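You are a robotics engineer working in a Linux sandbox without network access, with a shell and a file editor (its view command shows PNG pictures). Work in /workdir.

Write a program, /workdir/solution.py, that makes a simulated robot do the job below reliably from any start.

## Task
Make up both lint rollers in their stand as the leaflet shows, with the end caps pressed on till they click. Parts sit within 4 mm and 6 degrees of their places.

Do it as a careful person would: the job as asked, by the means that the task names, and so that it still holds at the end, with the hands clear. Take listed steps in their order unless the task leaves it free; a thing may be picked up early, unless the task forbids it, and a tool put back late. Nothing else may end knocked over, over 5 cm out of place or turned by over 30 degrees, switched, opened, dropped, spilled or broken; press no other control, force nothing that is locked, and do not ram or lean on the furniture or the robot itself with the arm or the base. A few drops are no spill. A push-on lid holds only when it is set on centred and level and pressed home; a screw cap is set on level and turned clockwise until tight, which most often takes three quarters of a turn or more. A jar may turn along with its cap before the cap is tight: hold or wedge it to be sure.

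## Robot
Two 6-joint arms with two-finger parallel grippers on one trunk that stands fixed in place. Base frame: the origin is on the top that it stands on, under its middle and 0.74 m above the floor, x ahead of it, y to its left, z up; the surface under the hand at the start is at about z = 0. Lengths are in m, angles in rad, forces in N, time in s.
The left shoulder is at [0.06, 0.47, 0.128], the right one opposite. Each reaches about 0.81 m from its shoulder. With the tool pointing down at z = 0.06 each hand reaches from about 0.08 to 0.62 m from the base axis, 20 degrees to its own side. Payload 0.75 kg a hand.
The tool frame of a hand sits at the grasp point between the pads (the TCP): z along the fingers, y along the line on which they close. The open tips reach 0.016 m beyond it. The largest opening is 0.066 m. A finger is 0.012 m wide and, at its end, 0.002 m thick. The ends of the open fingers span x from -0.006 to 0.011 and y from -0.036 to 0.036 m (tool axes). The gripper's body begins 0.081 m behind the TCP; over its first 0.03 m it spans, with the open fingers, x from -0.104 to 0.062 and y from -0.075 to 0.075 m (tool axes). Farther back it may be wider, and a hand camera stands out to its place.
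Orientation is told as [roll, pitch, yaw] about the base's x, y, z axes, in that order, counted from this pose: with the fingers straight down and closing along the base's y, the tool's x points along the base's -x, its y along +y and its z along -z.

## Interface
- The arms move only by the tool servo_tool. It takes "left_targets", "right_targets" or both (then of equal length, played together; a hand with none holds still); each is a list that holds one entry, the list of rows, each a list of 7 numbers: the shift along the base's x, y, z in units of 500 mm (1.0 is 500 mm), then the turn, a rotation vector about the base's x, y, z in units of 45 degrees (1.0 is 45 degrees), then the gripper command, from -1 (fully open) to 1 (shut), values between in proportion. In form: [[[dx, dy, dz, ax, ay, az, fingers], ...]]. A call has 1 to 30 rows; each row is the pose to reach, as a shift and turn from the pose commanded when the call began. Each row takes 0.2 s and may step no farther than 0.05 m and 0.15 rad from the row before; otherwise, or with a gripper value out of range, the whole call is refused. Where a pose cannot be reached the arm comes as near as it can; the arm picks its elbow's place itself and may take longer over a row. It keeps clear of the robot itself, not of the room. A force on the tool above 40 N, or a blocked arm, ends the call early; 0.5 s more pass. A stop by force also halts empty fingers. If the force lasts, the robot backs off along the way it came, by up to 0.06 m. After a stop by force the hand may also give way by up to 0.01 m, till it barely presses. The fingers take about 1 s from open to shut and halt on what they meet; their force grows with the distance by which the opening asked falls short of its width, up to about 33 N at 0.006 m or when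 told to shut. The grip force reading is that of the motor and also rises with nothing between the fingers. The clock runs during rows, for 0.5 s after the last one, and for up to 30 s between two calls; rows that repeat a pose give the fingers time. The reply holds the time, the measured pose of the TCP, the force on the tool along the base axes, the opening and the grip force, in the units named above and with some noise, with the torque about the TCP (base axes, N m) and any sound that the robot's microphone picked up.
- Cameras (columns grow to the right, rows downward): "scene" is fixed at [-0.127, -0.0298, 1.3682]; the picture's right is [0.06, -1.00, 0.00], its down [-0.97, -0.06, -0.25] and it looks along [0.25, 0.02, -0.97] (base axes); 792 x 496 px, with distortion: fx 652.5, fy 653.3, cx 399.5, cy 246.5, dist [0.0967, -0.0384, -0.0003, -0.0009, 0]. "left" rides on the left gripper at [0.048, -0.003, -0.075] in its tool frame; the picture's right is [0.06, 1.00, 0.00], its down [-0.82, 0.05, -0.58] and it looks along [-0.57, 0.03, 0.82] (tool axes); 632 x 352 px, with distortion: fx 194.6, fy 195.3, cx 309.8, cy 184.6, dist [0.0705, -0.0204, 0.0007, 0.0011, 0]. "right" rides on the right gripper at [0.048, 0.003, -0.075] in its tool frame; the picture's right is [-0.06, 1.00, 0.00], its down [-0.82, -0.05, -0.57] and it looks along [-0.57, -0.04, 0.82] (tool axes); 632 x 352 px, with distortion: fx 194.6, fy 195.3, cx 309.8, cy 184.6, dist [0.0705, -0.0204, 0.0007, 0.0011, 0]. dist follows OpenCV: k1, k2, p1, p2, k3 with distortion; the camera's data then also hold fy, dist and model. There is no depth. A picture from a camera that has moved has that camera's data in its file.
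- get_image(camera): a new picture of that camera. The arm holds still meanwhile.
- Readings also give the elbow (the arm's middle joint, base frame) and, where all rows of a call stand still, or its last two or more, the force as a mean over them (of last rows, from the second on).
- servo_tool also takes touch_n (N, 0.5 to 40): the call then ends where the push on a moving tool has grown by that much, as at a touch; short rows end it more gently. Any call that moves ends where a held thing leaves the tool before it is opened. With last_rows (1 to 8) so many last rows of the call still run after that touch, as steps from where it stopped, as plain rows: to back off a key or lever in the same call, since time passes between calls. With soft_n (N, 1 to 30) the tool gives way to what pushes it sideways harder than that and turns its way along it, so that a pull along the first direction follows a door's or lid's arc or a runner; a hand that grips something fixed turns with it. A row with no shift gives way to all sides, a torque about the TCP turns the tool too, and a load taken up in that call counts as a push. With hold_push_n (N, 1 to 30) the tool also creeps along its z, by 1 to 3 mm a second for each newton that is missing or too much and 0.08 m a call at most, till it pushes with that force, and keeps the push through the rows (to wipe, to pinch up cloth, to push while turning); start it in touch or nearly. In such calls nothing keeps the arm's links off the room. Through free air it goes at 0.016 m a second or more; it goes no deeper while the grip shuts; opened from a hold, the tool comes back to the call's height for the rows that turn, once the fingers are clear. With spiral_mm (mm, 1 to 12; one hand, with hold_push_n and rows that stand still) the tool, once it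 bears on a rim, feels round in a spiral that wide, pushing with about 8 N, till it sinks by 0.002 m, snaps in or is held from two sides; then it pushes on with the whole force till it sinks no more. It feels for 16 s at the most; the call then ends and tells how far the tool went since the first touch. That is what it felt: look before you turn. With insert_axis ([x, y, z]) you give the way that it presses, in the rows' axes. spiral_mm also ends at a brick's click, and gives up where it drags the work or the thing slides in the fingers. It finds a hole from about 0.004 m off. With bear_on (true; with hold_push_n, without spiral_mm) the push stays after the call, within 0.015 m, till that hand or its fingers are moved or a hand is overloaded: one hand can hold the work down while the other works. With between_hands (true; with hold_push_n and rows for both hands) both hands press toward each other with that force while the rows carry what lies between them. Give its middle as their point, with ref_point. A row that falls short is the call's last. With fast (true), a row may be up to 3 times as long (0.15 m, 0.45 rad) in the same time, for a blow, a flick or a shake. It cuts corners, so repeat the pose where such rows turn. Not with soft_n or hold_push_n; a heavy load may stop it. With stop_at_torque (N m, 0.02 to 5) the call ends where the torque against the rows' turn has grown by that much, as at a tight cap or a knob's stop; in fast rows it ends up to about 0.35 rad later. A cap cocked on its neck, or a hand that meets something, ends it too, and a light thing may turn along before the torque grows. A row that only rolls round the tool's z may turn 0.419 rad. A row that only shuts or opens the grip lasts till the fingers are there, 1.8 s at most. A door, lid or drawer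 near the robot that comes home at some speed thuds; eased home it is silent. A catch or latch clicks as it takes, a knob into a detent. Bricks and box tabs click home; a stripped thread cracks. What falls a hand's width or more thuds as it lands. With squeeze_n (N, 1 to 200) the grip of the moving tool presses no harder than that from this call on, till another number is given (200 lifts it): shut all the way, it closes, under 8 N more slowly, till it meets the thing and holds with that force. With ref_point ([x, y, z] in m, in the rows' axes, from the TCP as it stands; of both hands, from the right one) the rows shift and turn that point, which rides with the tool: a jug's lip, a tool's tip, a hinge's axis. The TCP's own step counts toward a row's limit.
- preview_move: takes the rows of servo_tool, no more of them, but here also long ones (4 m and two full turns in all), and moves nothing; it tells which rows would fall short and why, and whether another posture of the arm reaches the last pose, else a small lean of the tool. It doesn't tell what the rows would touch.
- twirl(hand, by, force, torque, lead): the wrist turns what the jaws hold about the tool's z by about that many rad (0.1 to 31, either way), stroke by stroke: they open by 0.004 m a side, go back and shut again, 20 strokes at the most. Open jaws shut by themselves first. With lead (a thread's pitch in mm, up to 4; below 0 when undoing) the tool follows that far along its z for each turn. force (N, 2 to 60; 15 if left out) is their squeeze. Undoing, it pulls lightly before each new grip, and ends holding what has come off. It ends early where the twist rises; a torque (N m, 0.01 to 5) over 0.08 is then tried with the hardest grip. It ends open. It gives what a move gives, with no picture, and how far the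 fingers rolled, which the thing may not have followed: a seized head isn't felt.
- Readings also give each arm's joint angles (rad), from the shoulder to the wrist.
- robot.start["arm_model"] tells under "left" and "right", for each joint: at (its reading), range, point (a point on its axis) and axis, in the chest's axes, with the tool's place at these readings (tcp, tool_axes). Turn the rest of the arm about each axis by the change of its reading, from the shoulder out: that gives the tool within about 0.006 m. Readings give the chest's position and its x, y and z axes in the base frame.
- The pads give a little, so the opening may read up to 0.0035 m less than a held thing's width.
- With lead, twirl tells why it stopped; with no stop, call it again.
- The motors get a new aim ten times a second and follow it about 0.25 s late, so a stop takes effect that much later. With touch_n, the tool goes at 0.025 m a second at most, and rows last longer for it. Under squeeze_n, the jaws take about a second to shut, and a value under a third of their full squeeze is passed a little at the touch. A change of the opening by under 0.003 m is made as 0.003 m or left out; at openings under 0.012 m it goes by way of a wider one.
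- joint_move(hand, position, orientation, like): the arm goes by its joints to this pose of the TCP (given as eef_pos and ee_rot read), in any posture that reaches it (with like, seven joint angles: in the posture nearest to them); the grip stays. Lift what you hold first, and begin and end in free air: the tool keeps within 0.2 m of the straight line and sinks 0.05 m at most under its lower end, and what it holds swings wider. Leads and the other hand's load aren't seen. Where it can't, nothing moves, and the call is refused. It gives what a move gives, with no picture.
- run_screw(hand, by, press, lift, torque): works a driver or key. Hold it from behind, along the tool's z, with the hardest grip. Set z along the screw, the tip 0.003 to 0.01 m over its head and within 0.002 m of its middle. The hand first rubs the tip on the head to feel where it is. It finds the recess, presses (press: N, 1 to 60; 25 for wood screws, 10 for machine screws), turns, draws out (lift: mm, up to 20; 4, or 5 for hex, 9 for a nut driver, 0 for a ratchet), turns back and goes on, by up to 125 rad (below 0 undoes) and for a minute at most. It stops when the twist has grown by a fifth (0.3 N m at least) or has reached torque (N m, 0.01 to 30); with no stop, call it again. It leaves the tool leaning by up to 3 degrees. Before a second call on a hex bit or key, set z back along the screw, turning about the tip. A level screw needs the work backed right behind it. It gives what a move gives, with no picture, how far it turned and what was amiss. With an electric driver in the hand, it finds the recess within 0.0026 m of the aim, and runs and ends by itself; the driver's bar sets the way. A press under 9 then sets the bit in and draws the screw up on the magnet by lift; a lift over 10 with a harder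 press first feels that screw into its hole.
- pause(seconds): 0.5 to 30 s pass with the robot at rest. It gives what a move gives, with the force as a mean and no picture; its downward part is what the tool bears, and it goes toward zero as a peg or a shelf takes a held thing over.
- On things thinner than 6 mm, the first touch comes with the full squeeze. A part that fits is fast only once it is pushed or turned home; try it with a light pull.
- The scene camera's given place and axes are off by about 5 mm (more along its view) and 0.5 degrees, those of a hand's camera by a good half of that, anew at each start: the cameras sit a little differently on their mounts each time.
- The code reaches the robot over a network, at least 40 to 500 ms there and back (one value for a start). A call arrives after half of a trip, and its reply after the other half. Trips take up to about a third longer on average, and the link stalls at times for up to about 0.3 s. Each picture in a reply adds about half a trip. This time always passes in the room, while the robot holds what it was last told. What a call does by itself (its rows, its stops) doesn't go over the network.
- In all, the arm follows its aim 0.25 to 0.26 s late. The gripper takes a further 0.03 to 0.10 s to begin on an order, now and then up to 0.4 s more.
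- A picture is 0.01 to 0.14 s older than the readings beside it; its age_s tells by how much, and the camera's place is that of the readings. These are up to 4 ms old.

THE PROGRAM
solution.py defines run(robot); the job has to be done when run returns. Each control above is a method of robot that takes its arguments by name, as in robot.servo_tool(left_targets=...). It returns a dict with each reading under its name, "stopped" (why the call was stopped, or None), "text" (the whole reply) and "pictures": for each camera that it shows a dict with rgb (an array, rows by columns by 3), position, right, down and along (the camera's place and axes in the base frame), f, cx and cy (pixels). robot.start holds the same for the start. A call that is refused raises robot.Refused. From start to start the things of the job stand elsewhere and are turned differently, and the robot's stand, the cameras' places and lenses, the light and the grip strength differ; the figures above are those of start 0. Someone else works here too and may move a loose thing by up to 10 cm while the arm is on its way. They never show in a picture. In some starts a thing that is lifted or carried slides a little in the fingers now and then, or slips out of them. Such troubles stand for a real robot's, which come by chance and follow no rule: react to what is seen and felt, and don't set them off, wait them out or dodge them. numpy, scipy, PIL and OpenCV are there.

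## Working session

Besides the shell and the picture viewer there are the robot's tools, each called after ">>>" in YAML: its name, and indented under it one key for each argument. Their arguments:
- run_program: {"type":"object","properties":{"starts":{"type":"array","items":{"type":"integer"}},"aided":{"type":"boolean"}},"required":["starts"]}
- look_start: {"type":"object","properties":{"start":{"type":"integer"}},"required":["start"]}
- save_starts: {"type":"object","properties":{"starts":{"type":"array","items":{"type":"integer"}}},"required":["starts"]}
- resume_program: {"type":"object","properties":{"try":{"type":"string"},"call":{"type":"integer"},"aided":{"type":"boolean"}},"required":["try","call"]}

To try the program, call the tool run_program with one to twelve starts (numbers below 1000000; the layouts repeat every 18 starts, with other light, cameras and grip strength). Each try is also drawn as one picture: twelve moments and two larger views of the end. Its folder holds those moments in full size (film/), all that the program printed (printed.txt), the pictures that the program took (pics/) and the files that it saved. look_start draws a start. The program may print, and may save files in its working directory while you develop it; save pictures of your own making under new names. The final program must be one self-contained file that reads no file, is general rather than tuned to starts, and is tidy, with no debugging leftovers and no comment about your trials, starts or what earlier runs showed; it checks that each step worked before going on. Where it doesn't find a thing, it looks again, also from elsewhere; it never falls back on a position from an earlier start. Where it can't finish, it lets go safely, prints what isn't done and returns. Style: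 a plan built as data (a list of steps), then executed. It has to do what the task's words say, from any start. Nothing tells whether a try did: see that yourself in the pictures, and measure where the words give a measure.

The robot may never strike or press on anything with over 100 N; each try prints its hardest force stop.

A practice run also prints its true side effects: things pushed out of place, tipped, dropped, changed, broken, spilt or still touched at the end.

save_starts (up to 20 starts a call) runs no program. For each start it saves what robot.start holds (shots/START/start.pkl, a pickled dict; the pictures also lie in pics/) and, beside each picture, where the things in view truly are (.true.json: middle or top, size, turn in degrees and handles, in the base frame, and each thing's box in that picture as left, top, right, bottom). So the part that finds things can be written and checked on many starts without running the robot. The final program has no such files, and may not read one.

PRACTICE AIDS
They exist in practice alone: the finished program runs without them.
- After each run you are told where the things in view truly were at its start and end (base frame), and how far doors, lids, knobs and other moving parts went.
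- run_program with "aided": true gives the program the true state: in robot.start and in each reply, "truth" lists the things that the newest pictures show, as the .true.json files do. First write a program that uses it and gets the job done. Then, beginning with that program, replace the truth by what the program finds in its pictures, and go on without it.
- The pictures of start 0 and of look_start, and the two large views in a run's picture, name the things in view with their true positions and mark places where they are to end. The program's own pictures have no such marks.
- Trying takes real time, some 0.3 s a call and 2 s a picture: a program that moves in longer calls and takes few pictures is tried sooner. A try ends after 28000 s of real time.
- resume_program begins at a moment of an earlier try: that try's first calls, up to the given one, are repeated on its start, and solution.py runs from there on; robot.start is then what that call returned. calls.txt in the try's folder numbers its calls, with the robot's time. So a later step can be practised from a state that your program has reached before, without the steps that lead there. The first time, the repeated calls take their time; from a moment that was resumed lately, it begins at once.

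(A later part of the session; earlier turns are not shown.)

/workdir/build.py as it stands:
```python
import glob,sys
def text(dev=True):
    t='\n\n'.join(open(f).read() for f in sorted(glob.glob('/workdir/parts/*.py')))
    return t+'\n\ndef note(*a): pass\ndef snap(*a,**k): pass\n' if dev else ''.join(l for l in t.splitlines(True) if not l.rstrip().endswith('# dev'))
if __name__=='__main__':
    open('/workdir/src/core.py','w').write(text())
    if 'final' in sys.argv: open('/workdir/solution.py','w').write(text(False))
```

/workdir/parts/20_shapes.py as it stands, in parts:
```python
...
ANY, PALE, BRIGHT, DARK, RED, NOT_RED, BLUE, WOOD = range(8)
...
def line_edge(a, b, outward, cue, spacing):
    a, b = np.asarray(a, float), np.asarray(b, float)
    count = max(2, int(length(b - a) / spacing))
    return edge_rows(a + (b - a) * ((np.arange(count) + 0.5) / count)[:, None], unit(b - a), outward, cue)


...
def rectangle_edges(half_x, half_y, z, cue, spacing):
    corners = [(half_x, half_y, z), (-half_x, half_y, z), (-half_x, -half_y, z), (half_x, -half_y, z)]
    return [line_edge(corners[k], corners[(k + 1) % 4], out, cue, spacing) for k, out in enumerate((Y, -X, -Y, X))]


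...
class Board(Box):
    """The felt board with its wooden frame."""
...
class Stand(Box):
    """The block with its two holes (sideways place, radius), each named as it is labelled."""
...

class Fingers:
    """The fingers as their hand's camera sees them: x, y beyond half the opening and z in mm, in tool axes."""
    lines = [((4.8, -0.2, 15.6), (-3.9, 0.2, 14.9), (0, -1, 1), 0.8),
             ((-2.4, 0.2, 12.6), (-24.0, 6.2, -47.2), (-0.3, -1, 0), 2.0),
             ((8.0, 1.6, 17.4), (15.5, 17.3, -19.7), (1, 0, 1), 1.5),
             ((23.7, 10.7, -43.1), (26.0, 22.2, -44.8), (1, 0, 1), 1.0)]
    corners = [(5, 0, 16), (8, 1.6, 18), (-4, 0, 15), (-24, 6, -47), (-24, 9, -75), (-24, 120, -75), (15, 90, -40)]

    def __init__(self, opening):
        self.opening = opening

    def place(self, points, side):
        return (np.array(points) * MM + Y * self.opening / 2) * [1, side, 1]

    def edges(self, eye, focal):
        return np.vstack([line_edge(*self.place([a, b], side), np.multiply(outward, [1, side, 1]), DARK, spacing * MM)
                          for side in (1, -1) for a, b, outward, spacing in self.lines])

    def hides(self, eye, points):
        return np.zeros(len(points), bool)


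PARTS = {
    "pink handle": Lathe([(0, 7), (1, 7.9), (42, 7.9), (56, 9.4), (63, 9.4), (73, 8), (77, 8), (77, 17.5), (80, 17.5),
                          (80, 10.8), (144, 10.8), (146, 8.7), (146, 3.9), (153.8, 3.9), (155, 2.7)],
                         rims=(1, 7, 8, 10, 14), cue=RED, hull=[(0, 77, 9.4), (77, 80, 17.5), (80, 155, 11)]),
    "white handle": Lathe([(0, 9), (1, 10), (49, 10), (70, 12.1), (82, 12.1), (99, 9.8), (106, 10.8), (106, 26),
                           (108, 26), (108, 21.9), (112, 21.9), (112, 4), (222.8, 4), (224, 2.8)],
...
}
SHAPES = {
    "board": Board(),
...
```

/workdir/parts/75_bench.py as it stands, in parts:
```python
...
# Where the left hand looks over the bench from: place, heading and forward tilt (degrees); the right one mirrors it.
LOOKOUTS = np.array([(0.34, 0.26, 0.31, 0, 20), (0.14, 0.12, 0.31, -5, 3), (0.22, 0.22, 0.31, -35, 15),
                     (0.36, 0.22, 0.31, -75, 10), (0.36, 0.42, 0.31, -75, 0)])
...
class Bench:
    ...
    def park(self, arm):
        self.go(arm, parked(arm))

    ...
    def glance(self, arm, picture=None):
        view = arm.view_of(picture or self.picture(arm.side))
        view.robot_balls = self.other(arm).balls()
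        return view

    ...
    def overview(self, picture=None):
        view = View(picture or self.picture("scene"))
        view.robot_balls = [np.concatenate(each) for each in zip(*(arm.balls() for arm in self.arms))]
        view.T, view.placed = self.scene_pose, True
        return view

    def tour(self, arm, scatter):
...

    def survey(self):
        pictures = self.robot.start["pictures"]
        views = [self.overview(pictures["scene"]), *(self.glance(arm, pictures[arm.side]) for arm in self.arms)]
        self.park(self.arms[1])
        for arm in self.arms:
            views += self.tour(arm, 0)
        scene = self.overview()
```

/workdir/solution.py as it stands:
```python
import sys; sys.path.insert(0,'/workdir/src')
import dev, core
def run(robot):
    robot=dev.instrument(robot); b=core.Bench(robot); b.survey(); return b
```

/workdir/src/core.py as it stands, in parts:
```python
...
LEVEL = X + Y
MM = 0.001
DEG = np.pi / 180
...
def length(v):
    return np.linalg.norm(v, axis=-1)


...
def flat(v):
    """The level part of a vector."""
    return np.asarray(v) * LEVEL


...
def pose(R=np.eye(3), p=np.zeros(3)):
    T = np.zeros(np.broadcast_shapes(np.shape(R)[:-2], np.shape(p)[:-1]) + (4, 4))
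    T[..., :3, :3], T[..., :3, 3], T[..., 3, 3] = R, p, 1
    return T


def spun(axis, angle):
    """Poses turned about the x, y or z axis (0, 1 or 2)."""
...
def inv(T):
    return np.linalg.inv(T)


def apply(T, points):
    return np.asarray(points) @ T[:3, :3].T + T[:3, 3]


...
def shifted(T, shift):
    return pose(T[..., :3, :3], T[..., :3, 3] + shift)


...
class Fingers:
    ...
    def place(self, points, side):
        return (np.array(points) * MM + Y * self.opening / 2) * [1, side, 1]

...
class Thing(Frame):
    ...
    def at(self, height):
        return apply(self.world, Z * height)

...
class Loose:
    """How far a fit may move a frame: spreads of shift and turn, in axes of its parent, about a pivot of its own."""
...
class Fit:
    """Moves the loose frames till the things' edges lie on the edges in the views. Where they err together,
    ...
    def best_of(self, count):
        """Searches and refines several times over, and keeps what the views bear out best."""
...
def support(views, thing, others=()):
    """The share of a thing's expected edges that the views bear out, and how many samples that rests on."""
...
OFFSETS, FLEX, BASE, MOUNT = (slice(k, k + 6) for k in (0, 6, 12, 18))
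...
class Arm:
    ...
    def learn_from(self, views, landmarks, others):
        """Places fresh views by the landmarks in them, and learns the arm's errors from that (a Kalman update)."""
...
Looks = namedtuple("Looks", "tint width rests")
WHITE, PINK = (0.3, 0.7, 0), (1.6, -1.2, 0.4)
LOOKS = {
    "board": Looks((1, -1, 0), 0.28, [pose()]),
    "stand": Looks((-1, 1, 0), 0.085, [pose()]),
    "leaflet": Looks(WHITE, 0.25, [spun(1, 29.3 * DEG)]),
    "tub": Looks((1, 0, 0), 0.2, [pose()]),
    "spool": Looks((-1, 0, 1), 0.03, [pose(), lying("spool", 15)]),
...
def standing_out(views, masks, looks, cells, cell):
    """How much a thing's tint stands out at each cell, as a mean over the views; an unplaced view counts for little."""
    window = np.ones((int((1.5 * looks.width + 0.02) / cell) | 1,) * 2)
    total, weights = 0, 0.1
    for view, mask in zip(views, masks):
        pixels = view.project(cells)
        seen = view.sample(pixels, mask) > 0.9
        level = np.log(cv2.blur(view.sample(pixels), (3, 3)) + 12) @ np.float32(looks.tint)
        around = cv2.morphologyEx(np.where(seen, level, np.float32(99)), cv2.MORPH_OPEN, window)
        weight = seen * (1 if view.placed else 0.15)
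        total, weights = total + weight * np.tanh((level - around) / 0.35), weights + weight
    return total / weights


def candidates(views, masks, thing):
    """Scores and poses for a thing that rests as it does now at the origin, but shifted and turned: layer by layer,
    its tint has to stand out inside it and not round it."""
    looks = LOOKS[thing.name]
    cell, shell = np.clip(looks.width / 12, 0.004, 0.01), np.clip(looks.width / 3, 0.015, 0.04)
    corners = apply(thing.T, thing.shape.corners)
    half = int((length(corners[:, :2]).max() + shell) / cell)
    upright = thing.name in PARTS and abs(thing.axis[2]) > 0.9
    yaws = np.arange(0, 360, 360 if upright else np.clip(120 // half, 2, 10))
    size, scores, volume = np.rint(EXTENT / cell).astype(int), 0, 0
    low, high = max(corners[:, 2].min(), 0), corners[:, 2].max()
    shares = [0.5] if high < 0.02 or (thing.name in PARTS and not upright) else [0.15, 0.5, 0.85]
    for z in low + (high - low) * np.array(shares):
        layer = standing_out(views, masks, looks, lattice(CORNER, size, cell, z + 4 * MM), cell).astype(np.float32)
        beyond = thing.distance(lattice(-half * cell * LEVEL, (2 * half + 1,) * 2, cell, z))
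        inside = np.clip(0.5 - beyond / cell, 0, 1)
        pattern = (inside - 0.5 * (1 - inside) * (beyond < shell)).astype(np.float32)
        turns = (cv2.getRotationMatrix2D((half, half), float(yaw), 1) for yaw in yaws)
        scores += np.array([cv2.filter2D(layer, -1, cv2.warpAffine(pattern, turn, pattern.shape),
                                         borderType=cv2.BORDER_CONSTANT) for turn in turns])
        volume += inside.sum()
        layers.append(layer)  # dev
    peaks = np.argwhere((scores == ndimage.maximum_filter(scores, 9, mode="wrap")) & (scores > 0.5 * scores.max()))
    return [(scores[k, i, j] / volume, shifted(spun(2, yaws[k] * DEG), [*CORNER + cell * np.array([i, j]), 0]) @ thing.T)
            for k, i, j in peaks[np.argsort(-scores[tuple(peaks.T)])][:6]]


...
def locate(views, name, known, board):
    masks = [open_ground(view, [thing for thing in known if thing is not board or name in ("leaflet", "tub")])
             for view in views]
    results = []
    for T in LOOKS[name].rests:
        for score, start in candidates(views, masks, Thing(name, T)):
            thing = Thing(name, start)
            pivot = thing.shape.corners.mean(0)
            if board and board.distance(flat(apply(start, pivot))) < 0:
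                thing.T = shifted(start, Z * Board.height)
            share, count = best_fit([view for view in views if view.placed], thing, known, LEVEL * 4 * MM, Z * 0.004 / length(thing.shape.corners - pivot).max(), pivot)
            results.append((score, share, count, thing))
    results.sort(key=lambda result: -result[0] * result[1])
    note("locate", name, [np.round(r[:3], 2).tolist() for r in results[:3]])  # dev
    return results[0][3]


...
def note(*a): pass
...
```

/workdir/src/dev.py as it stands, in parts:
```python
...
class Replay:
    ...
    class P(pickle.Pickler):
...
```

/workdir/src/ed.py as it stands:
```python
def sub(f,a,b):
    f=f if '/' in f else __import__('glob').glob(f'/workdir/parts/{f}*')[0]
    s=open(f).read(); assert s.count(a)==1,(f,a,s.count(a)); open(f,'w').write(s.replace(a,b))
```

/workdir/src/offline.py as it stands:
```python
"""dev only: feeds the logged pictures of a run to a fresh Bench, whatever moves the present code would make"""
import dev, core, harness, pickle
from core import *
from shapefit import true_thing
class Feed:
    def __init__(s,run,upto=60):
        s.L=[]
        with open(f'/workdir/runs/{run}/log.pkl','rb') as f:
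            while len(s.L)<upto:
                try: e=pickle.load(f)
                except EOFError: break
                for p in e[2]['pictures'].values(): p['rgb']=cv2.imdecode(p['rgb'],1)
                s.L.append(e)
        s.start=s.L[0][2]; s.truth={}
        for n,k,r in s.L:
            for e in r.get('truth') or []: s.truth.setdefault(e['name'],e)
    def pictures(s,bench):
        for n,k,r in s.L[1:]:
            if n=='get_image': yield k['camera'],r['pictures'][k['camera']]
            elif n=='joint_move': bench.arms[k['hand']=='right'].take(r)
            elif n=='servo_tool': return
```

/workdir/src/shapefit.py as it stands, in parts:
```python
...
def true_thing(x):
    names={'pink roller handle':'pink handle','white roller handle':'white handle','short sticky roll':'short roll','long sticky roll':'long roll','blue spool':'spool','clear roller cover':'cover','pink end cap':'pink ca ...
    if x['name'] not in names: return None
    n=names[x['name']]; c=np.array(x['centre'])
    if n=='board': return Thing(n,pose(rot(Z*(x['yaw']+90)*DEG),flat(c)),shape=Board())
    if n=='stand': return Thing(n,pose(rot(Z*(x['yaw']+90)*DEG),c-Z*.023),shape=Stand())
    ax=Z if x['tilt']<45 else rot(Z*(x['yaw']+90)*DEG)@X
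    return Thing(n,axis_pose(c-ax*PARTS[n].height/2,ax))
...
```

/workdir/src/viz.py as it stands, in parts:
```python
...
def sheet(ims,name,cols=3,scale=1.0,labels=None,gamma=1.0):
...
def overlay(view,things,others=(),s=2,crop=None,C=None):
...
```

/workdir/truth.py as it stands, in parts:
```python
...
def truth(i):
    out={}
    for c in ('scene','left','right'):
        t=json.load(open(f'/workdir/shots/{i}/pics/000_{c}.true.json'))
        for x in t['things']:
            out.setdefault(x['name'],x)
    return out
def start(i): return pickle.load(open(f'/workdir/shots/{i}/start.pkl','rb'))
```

View /workdir/pics/a.png

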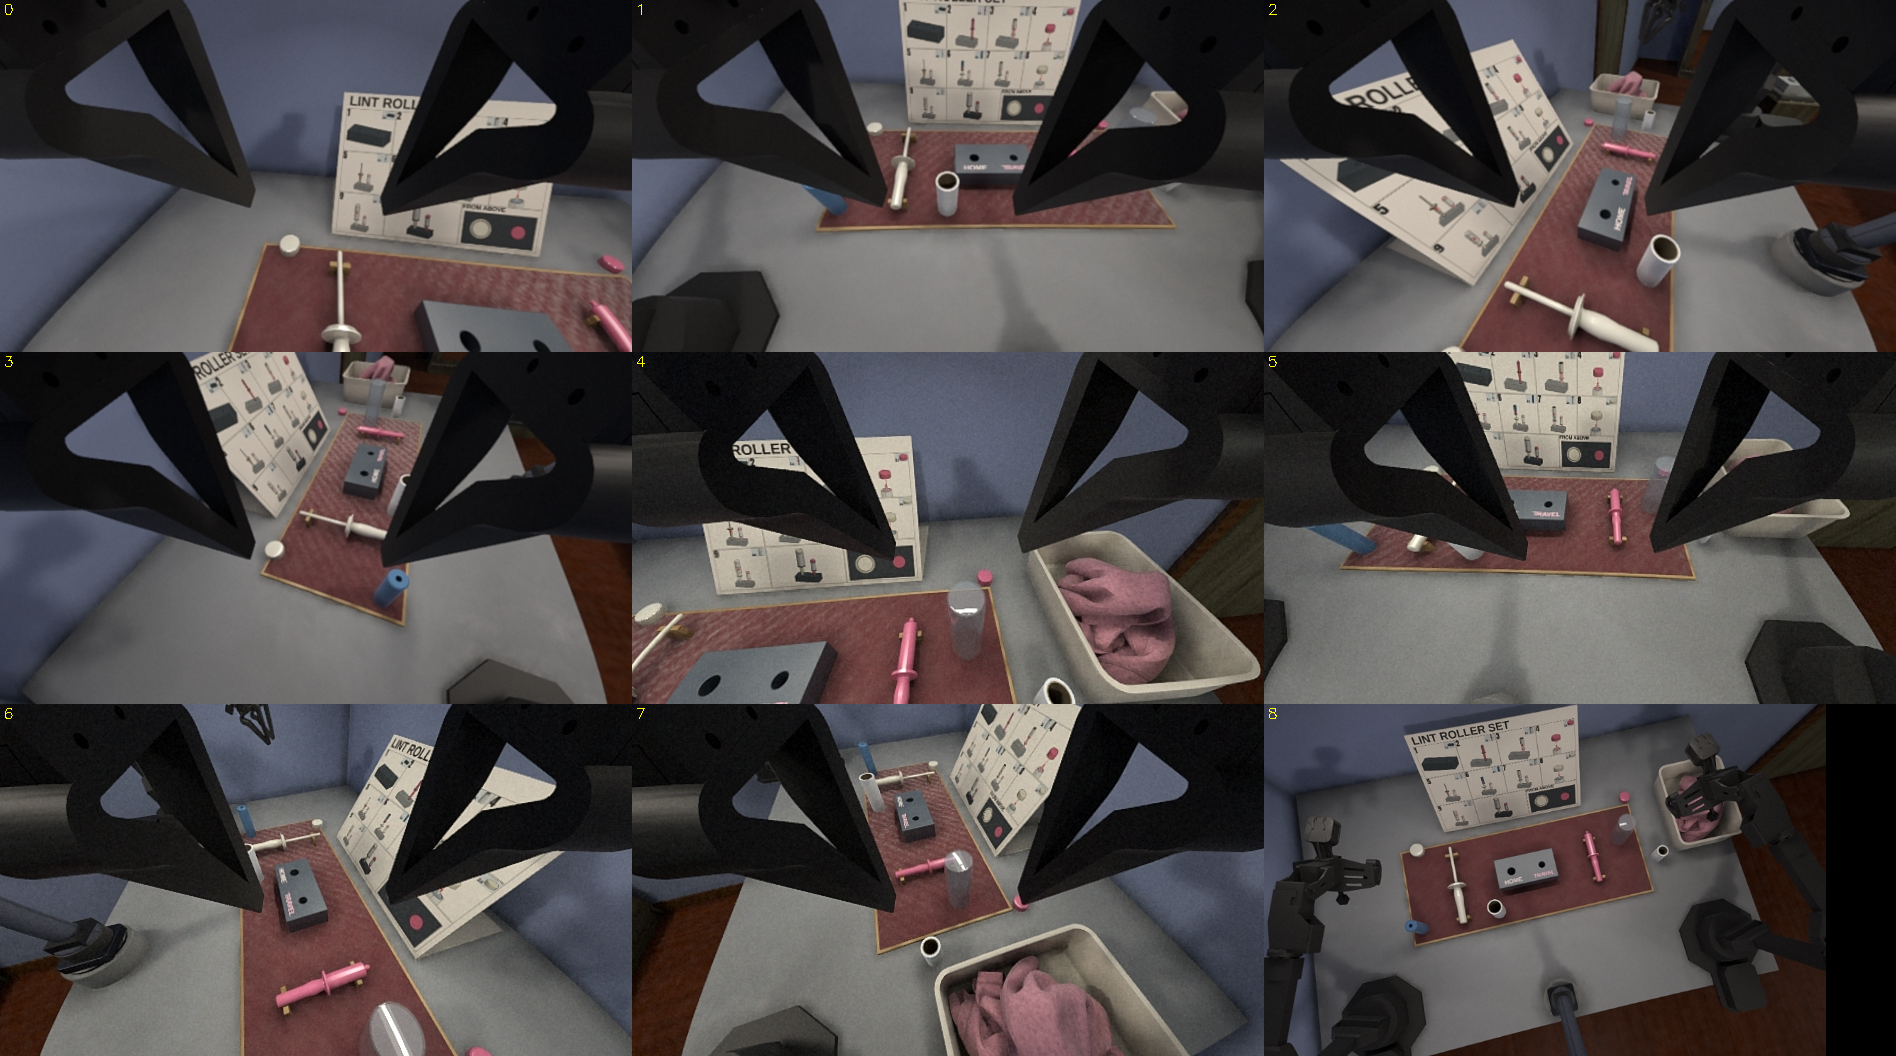

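```bash
cd /workdir && python3 - <<'E'
import sys,re; sys.path.insert(0,'src')
from ed import sub
sub('75','(0.14, 0.12, 0.31, -5, 3), (0.22, 0.22, 0.31, -35, 15),','(0.14, 0.12, 0.31, -5, 3), (0.26, 0.12, 0.31, 0, 7),')
s=open('parts/75_bench.py').read()
s=s[:s.index('    def survey')]+'''    def place(self, views):
        """Brings the views into one frame by the board."""
        if "board" not in self.found:
            scene, board = views["scene"][-1], locate(sum(views.values(), []), "board", self.body, None)
            Fit([scene], [board], [Loose(board, LEVEL * 5 * MM, Z * DEG), Loose(scene, 5 * MM, 0.3 * DEG)],
                self.body).best_of(3)
            note("board fit", support([scene], board, self.body), board.T[:3, 3] * 1e3)  # dev
            self.found["board"], self.scene_pose = board, scene.T
        for view in views["scene"]:
            view.T = self.scene_pose
        for arm in self.arms:
            arm.learn_from(views[arm.side], [self.board], self.things)
            note("place", [round(support([v], self.board, self.body)[0], 2) for v in views[arm.side]], arm.error[BASE] * 1e3)  # dev
        self.trunk.T = pose(p=flat(np.mean([arm.error[BASE][:3] for arm in self.arms], axis=0)))
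        return [view for view in sum(views.values(), []) if view.placed]

    def survey(self):
        pictures = self.robot.start["pictures"]
        views = [self.overview(pictures["scene"]), *(self.glance(arm, pictures[arm.side]) for arm in self.arms)]
        self.park(self.arms[1])
        for arm in self.arms:
            views += self.tour(arm, 0)
        scene = self.overview()
'''
open('parts/75_bench.py','w').write(s)
E
python3 build.py
cat >> src/offline.py <<'E'
NAMES={'pink roller handle':'pink handle','white roller handle':'white handle','short sticky roll':'short roll','long sticky roll':'long roll','blue spool':'spool','clear roller cover':'cover','pink end cap':'pink cap','white end cap':'white cap','roller stand':'stand','red felt board':'board','lint roller leaflet':'leaflet','small washing tub':'tub'}
def placed(run):
    F=Feed(run); B=Bench(F); P=F.start['pictures']
    V={'scene':[B.overview(P['scene'])],**{a.side:[B.glance(a,P[a.side])] for a in B.arms}}
    for cam,p in F.pictures(B): V[cam].append(B.overview(p) if cam=='scene' else B.glance(B.arms[cam=='right'],p))
    V['scene']=V['scene'][1:2]
    for a in B.arms: V[a.side]=V[a.side][:5 if run.startswith('014') else 6]
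    return B,B.place(V),{NAMES[n]:e for n,e in F.truth.items() if n in NAMES}
def error(B,thing,T):
    e=T[thing.name]; c=apply(thing.world,thing.shape.corners).mean(0)
    if thing.name=='leaflet': c=thing.at(0)+[.095,0,.133]
    return (c-flat(B.board.at(0))-e['centre']+flat(T['board']['centre']))*1e3
E
cat > t34.py <<'E'
import sys,time; sys.path.insert(0,'/workdir/src')
from offline import *; import viz
core.note=lambda *a: print(*a,end=' ' if a[0]=='locate' else '\n')
for run in sys.argv[1:]:
    B,V,T=placed(run)
    for name in list(LOOKS)[1:]:
        t=time.time(); th=locate(V,name,B.things,B.board); B.found[name]=th
        print('err',error(B,th,T),th.axis,round(time.time()-t,1))
E
python3 t34.py 015_start21 015_start23
```

```text
locate board [[0.52, 0.89, 196.0], [0.52, 0.89, 196.0], [0.36, 0.48, 136.0]] board fit (0.9357178364279338, 196) [ 369.3   35.1    0. ]
place [0.85, 0.86, 0.85, 0.82, 0.78] [-2.5 15.2  0.3 -0.4  0.5  1.1]
place [0.8, 0.85, 0.89, 0.94, 0.89] [ 8.8 14.   0.7  2.1  1.5 -0.5]
locate stand [[0.53, 0.78, 1944.0], [0.53, 0.66, 1947.0], [0.32, 0.3, 772.0]] err [-0.2 -0.4  0. ] [ 0.  0.  1.] 1.2
locate leaflet [[0.4, 0.24, 917.0], [0.41, 0.2, 304.0], [0.4, 0.19, 860.0]] err [-29.4  -7.3   0. ] [ 0.5  0.1  0.9] 1.3
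locate tub [[0.56, 0.2, 348.0], [0.56, 0.19, 351.0], [0.55, 0.19, 438.0]] err [  34.  -127.5    0. ] [ 0.  0.  1.] 1.0
locate spool [[0.16, 0.77, 211.0], [0.37, 0.23, 225.0], [0.37, 0.23, 224.0]] err [-2.4 -0.1  0. ] [ 0.  0.  1.] 1.7
locate pink handle [[0.47, 0.66, 701.0], [0.46, 0.47, 704.0], [0.3, 0.51, 681.0]] err [ 1.5  0.1  0. ] [ 1.  0.  0.] 4.1
locate pink cap [[0.5, 0.66, 230.0], [0.31, 0.45, 213.0], [0.25, 0.26, 89.0]] err [ 2.3  0.4  0. ] [ 0.  0.  1.] 1.8
locate white handle [[0.34, 0.74, 837.0], [0.35, 0.41, 796.0], [0.37, 0.34, 914.0]] err [-2.1 -0.5  0.5] [ 1.  0.  0.] 5.6
locate long roll [[0.22, 0.78, 308.0], [0.39, 0.32, 269.0], [0.39, 0.31, 284.0]] err [-0.9 -1.4  0. ] [ 0.  0.  1.] 2.3
locate short roll [[0.43, 0.28, 258.0], [0.43, 0.27, 258.0], [0.44, 0.23, 154.0]] err [170.5 686.1  -8. ] [-0.7 -0.7  0. ] 2.1
locate white cap [[0.33, 0.28, 106.0], [0.21, 0.41, 313.0], [0.21, 0.4, 282.0]] err [ 276.9 -521.3   -8. ] [ 0.  0.  1.] 1.9
locate cover [[0.48, 0.32, 392.0], [0.32, 0.4, 527.0], [0.51, 0.24, 79.0]] err [-30.3 -75.5 -48. ] [-1. -0.  0.] 2.1
locate board [[0.52, 0.91, 179.0], [0.52, 0.91, 179.0], [0.28, 0.1, 113.0]] board fit (0.9287779921384844, 179) [258.5 -22.8   0. ]
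place [0.96, 0.96, 0.84, 0.86, 0.81] [-4.9  7.8  2.4  0.5 -4.1  0.6]
place [0.89, 0.96, 0.87, 0.84, 0.84] [ 0.3  9.2  2.8 -1.2 -4.6  0.6]
locate stand [[0.39, 0.64, 1236.0], [0.39, 0.57, 1248.0], [0.29, 0.22, 1085.0]] err [ 0.  -2.1  0. ] [ 0.  0.  1.] 1.3
locate leaflet [[0.42, 0.18, 691.0], [0.39, 0.15, 635.0], [0.37, 0.14, 364.0]] err [-30.1 -15.    0. ] [ 0.5  0.   0.9] 1.3
locate tub [[0.47, 0.33, 379.0], [0.47, 0.33, 374.0], [0.49, 0.28, 325.0]] err [-31.4 -44.    0. ] [ 0.  0.  1.] 1.2
locate spool [[0.3, 0.38, 213.0], [0.3, 0.38, 213.0], [0.39, 0.25, 210.0]] err [ 69.7 238.1 -36. ] [-1.  0.  0.] 1.5
locate pink handle [[0.5, 0.52, 516.0], [0.49, 0.39, 500.0], [0.34, 0.4, 506.0]] err [ 2. -1.  0.] [ 1.  0.  0.] 4.8
locate pink cap [[0.41, 0.41, 170.0], [0.38, 0.32, 148.0], [0.18, 0.36, 133.0]] err [-0.  -0.9  0. ] [ 0.  0.  1.] 1.9
locate white handle [[0.49, 0.35, 571.0], [0.32, 0.39, 658.0], [0.42, 0.24, 852.0]] err [-7.5  2.4 -4.5] [-1.  -0.  -0.2] 5.7
locate long roll [[0.55, 0.69, 411.0], [0.55, 0.69, 411.0], [0.39, 0.2, 256.0]] err [-0.2  1.9  0.5] [-1.  -0.1  0. ] 2.3
locate short roll [[0.56, 0.25, 195.0], [0.56, 0.25, 197.0], [0.17, 0.61, 261.0]] err [-167.9  604.8  -16. ] [ 0.5  0.8  0. ] 2.0
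locate white cap [[0.25, 0.35, 240.0], [0.28, 0.3, 100.0], [0.21, 0.37, 210.0]] err [ 169.1 -609.3    0. ] [ 0.  0.  1.] 1.8
locate cover [[0.45, 0.22, 300.0], [0.52, 0.17, 343.0], [0.28, 0.33, 281.0]] err [ 81.  -25.7 -48. ] [-0.  1.  0.] 2.2
```

```bash
cd /workdir && cat > t35.py <<'E'
import sys,time; sys.path.insert(0,'/workdir/src')
from offline import *; import viz
B,V,T=placed(sys.argv[1]); off=B.board.T@inv(true_thing(T['board']).T)
if off[0,0]<0: off=B.board.T@spun(2,np.pi)@inv(true_thing(T['board']).T)
th=[t for t in (true_thing(e) for e in T.values()) if t]
th+=[Thing('tub',pose(p=flat(T['tub']['centre']))),Thing('leaflet',shifted(spun(2,(T['leaflet']['yaw']+90)*DEG)@spun(1,29.3*DEG),flat(T['leaflet']['centre'])-X*.095))]
for t in th: t.T=off@t.T
print([(t.name,round(support(V,t,th)[0],2)) for t in th])
viz.sheet([viz.overlay(V[int(k)],th,B.body,s=2)[::-1,::-1][:,330:] for k in sys.argv[2:]],'a',2)
E
python3 t35.py 015_start23 2 5 7 10
```

```text
[('pink handle', 0.5), ('short roll', 0.57), ('white handle', 0.64), ('spool', 0.56), ('long roll', 0.59), ('cover', 0.3), ('pink cap', 0.5), ('white cap', 0.67), ('stand', 0.62), ('board', 0.92), ('tub', 0.31), ('leaflet', 0.61)]
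```

View /workdir/pics/a.png

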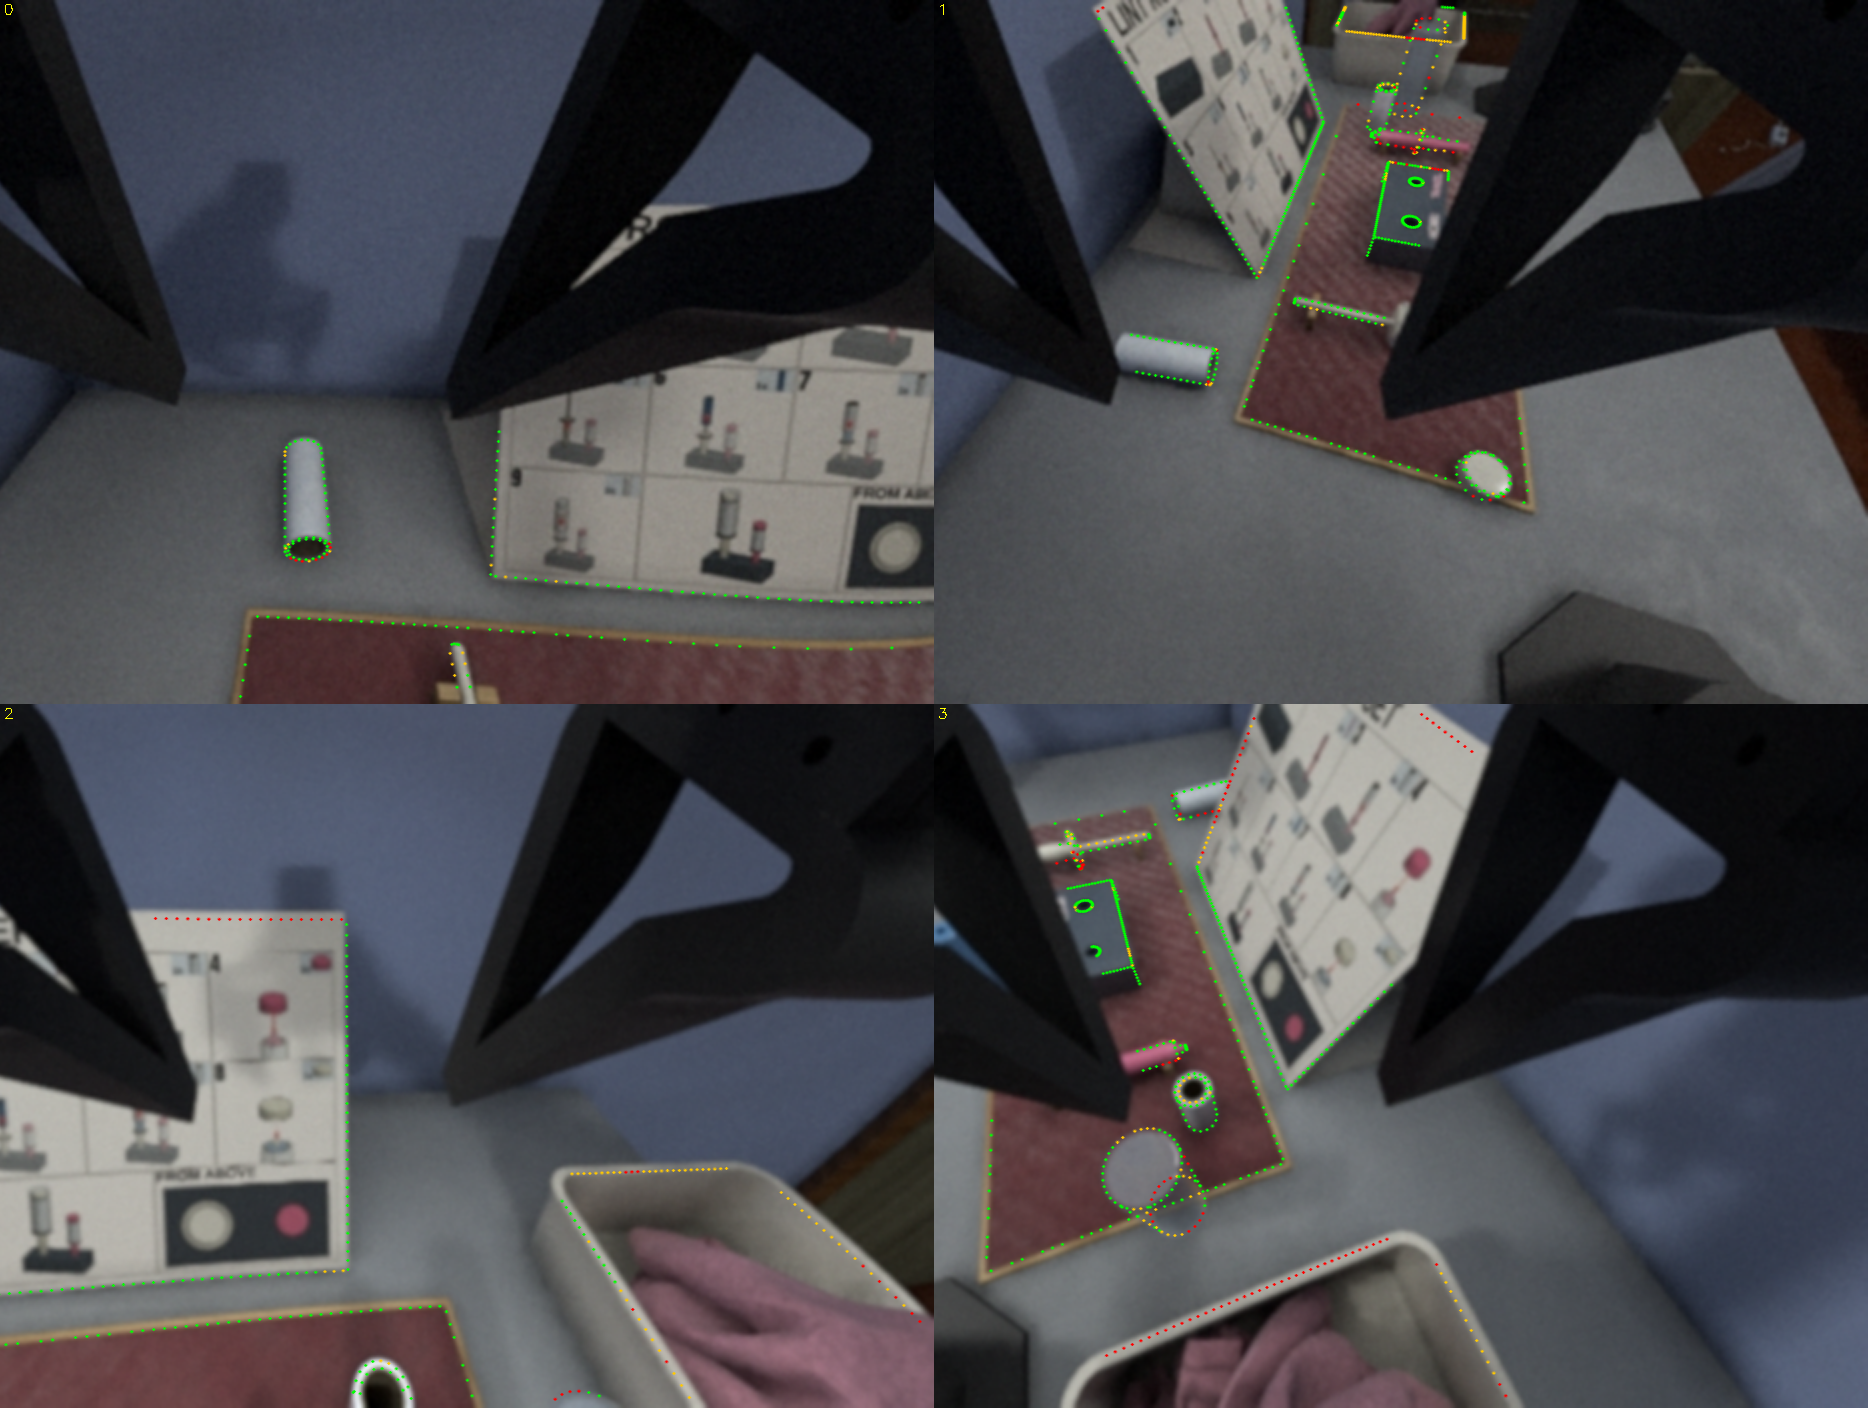

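```bash
cd /workdir && python3 - <<'E'
import sys,re; sys.path.insert(0,'src')
from ed import sub
s=open('parts/20_shapes.py').read()
s=s[:s.index('SHAPES = {')]+'''SHAPES = {"board": Board(), "stand": Stand(), "leaflet": Leaflet(), "tub": Rim(), **PARTS}
'''
s=s.replace('''class Fingers:''','''class Leaflet(Box):
    def __init__(self, half=0.21, height=0.307):
        rows = [line_edge([0, -half, z], [0, half, z], out, BRIGHT, 0.012) for z, out in ((0.002, -Z), (height, Z))]
        rows += [line_edge(out * half, out * half + Z * height, out, BRIGHT, 0.012) for out in (Y, -Y)]
        super().__init__([-0.002, -half, 0], [0.015, half, height], rows)

    def hides(self, eye, points):
        return super().hides(eye, points) & (points[:, 0] > MM)


class Rim(Box):
    """The rim of the washing tub."""
    half, height, width = np.array([0.1215, 0.0915]), 0.089, 0.008

    def __init__(self):
        rows = [side[3:-3] for side in rectangle_edges(*self.half, self.height, BRIGHT, 0.008)]
        super().__init__([*-self.half, self.height - self.width], [*self.half, self.height], rows)

    def distance(self, points):
        return np.maximum(super().distance(points), (self.half - np.abs(points[..., :2])).min(-1) - self.width)


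class Fingers:''')
open('parts/20_shapes.py','w').write(s)
sub('70','''"tub": Looks((1, 0, 0), 0.2,''','''"tub": Looks(WHITE, Rim.width,''')
sub('70','''(inside - 0.5 * (1 - inside) * (beyond < shell)).astype(np.float32)''','''np.float32(inside - 0.7 * round_it * inside.sum() / round_it.sum())''')
sub('70','''        inside = np.clip(0.5 - beyond / cell, 0, 1)
''','''        inside = np.clip(0.5 - beyond / cell, 0, 1)
        round_it = (1 - inside) * (beyond < shell)
''')
sub('70','''weight * np.tanh((level - around) / 0.35), weights + weight
    return total / weights''','''weight * np.sqrt(np.tanh(np.maximum(level - around, 0) / 0.35)), weights + weight
    return (total / weights) ** 2''')
sub('70','total, weights = 0, 0.1','total, weights = 0, 0.3')
sub('70','''LEVEL * 4 * MM, Z * 0.004 / length(thing.shape.corners - pivot).max(), pivot)''','''LEVEL * 4 * MM, Z * 0.004 / length(thing.shape.corners - pivot).max(), pivot, (1,) if name in PARTS else (1, 3))''')
sub('70','key=lambda result: -result[0] * result[1]','key=lambda result: -result[1]')
E
python3 build.py; python3 t34.py 015_start21 015_start23
```

```text
locate board [[0.32, 0.9, 196.0], [0.33, 0.89, 196.0], [0.17, 0.5, 162.0]] board fit (0.9357463395328489, 196) [369.3  35.3  -0. ]
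place [0.85, 0.86, 0.85, 0.82, 0.78] [-2.6 15.4  0.3 -0.3  0.3  1.1]
place [0.8, 0.85, 0.89, 0.94, 0.89] [ 8.8 14.2  0.7  2.1  1.4 -0.5]
locate stand [[0.45, 0.78, 1944.0], [0.44, 0.66, 1947.0]] err [-0.2 -0.5 -0. ] [ 0.  0.  1.] 1.1
locate leaflet [[0.27, 0.76, 758.0], [0.27, 0.22, 592.0], [0.28, 0.2, 699.0]] err [ 0.8  3.3  0. ] [ 0.5 -0.   0.9] 1.6
locate tub [[0.21, 0.57, 341.0], [0.12, 0.57, 341.0], [0.21, 0.57, 341.0]] err [ 2.5 -1.8 40. ] [ 0.  0.  1.] 3.5
locate spool [[0.45, 0.77, 211.0], [0.31, 0.28, 189.0], [0.25, 0.25, 64.0]] err [-2.4 -0.1  0. ] [ 0.  0.  1.] 1.8
locate pink handle [[0.54, 0.65, 701.0], [0.52, 0.53, 706.0], [0.52, 0.49, 689.0]] err [ 1.5  0.1  0. ] [ 1.  0.  0.] 3.4
locate pink cap [[0.65, 0.67, 230.0], [0.42, 0.45, 211.0], [0.36, 0.39, 185.0]] err [ 2.3  0.4  0. ] [ 0.  0.  1.] 1.4
locate white handle [[0.46, 0.74, 837.0], [0.51, 0.51, 787.0], [0.51, 0.49, 875.0]] err [-2.1 -0.5  0.5] [ 1.  0.  0.] 5.7
locate long roll [[0.29, 0.78, 308.0], [0.33, 0.31, 250.0], [0.25, 0.3, 78.0]] err [-0.9 -1.4  0. ] [ 0.  0.  1.] 2.1
locate short roll [[0.31, 0.33, 201.0], [0.31, 0.33, 201.0], [0.31, 0.31, 217.0]] err [  1.8  16.5 -16. ] [ 0. -1.  0.] 1.8
locate white cap [[0.53, 0.69, 239.0], [0.34, 0.33, 86.0], [0.37, 0.31, 72.0]] err [-1.   1.5  0. ] [ 0.  0.  1.] 1.9
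locate cover [[0.38, 0.4, 527.0], [0.34, 0.37, 90.0], [0.31, 0.29, 37.0]] err [ 1.7 -0.3  0. ] [ 0.  0.  1.] 1.9
locate board [[0.32, 0.91, 179.0], [0.32, 0.91, 179.0]] board fit (0.9293471739243248, 179) [258.5 -22.8   0. ]
place [0.96, 0.96, 0.84, 0.84, 0.79] [-4.9  7.8  2.6  0.6 -4.   0.6]
place [0.9, 0.97, 0.86, 0.86, 0.87] [ 0.4  8.9  2.7 -0.8 -4.6  0.6]
locate stand [[0.28, 0.65, 1236.0], [0.28, 0.57, 1250.0], [0.2, 0.34, 1103.0]] err [ 0.  -2.1  0. ] [ 0.  0.  1.] 2.0
locate leaflet [[0.29, 0.76, 762.0], [0.25, 0.18, 754.0], [0.27, 0.18, 745.0]] err [ 1.   0.7  0. ] [ 0.5 -0.   0.9] 1.8
locate tub [[0.17, 0.52, 269.0], [0.17, 0.51, 269.0], [0.1, 0.46, 249.0]] err [ 3.1 -1.1 40. ] [ 0.  0.  1.] 3.6
locate spool [[0.54, 0.58, 207.0], [0.28, 0.38, 216.0], [0.28, 0.33, 219.0]] err [ 0.3 -2.2  0. ] [ 0.  0.  1.] 1.5
locate pink handle [[0.54, 0.52, 517.0], [0.52, 0.47, 526.0], [0.52, 0.39, 504.0]] err [ 2. -1.  0.] [ 1.  0.  0.] 4.4
locate pink cap [[0.61, 0.52, 134.0], [0.48, 0.37, 129.0], [0.48, 0.34, 138.0]] err [ 0.1 -0.8  0. ] [ 0.  0.  1.] 1.5
locate white handle [[0.53, 0.68, 728.0], [0.59, 0.44, 685.0], [0.49, 0.42, 748.0]] err [-1.5 -0.5  0.5] [ 1. -0.  0.] 6.1
locate long roll [[0.47, 0.68, 420.0], [0.48, 0.68, 421.0], [0.33, 0.25, 369.0]] err [-0.2  1.9  0.5] [ 1.   0.1  0. ] 2.0
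locate short roll [[0.41, 0.61, 262.0], [0.33, 0.3, 216.0], [0.33, 0.3, 213.0]] err [ 2.6 -2.9  0. ] [ 0.  0.  1.] 1.6
locate white cap [[0.59, 0.7, 176.0], [0.55, 0.35, 169.0], [0.55, 0.32, 152.0]] err [-2.3  0.3  0. ] [ 0.  0.  1.] 1.3
locate cover [[0.36, 0.32, 275.0], [0.28, 0.3, 137.0], [0.29, 0.3, 137.0]] err [ 2.  -1.2  0. ] [ 0.  0.  1.] 1.7
```

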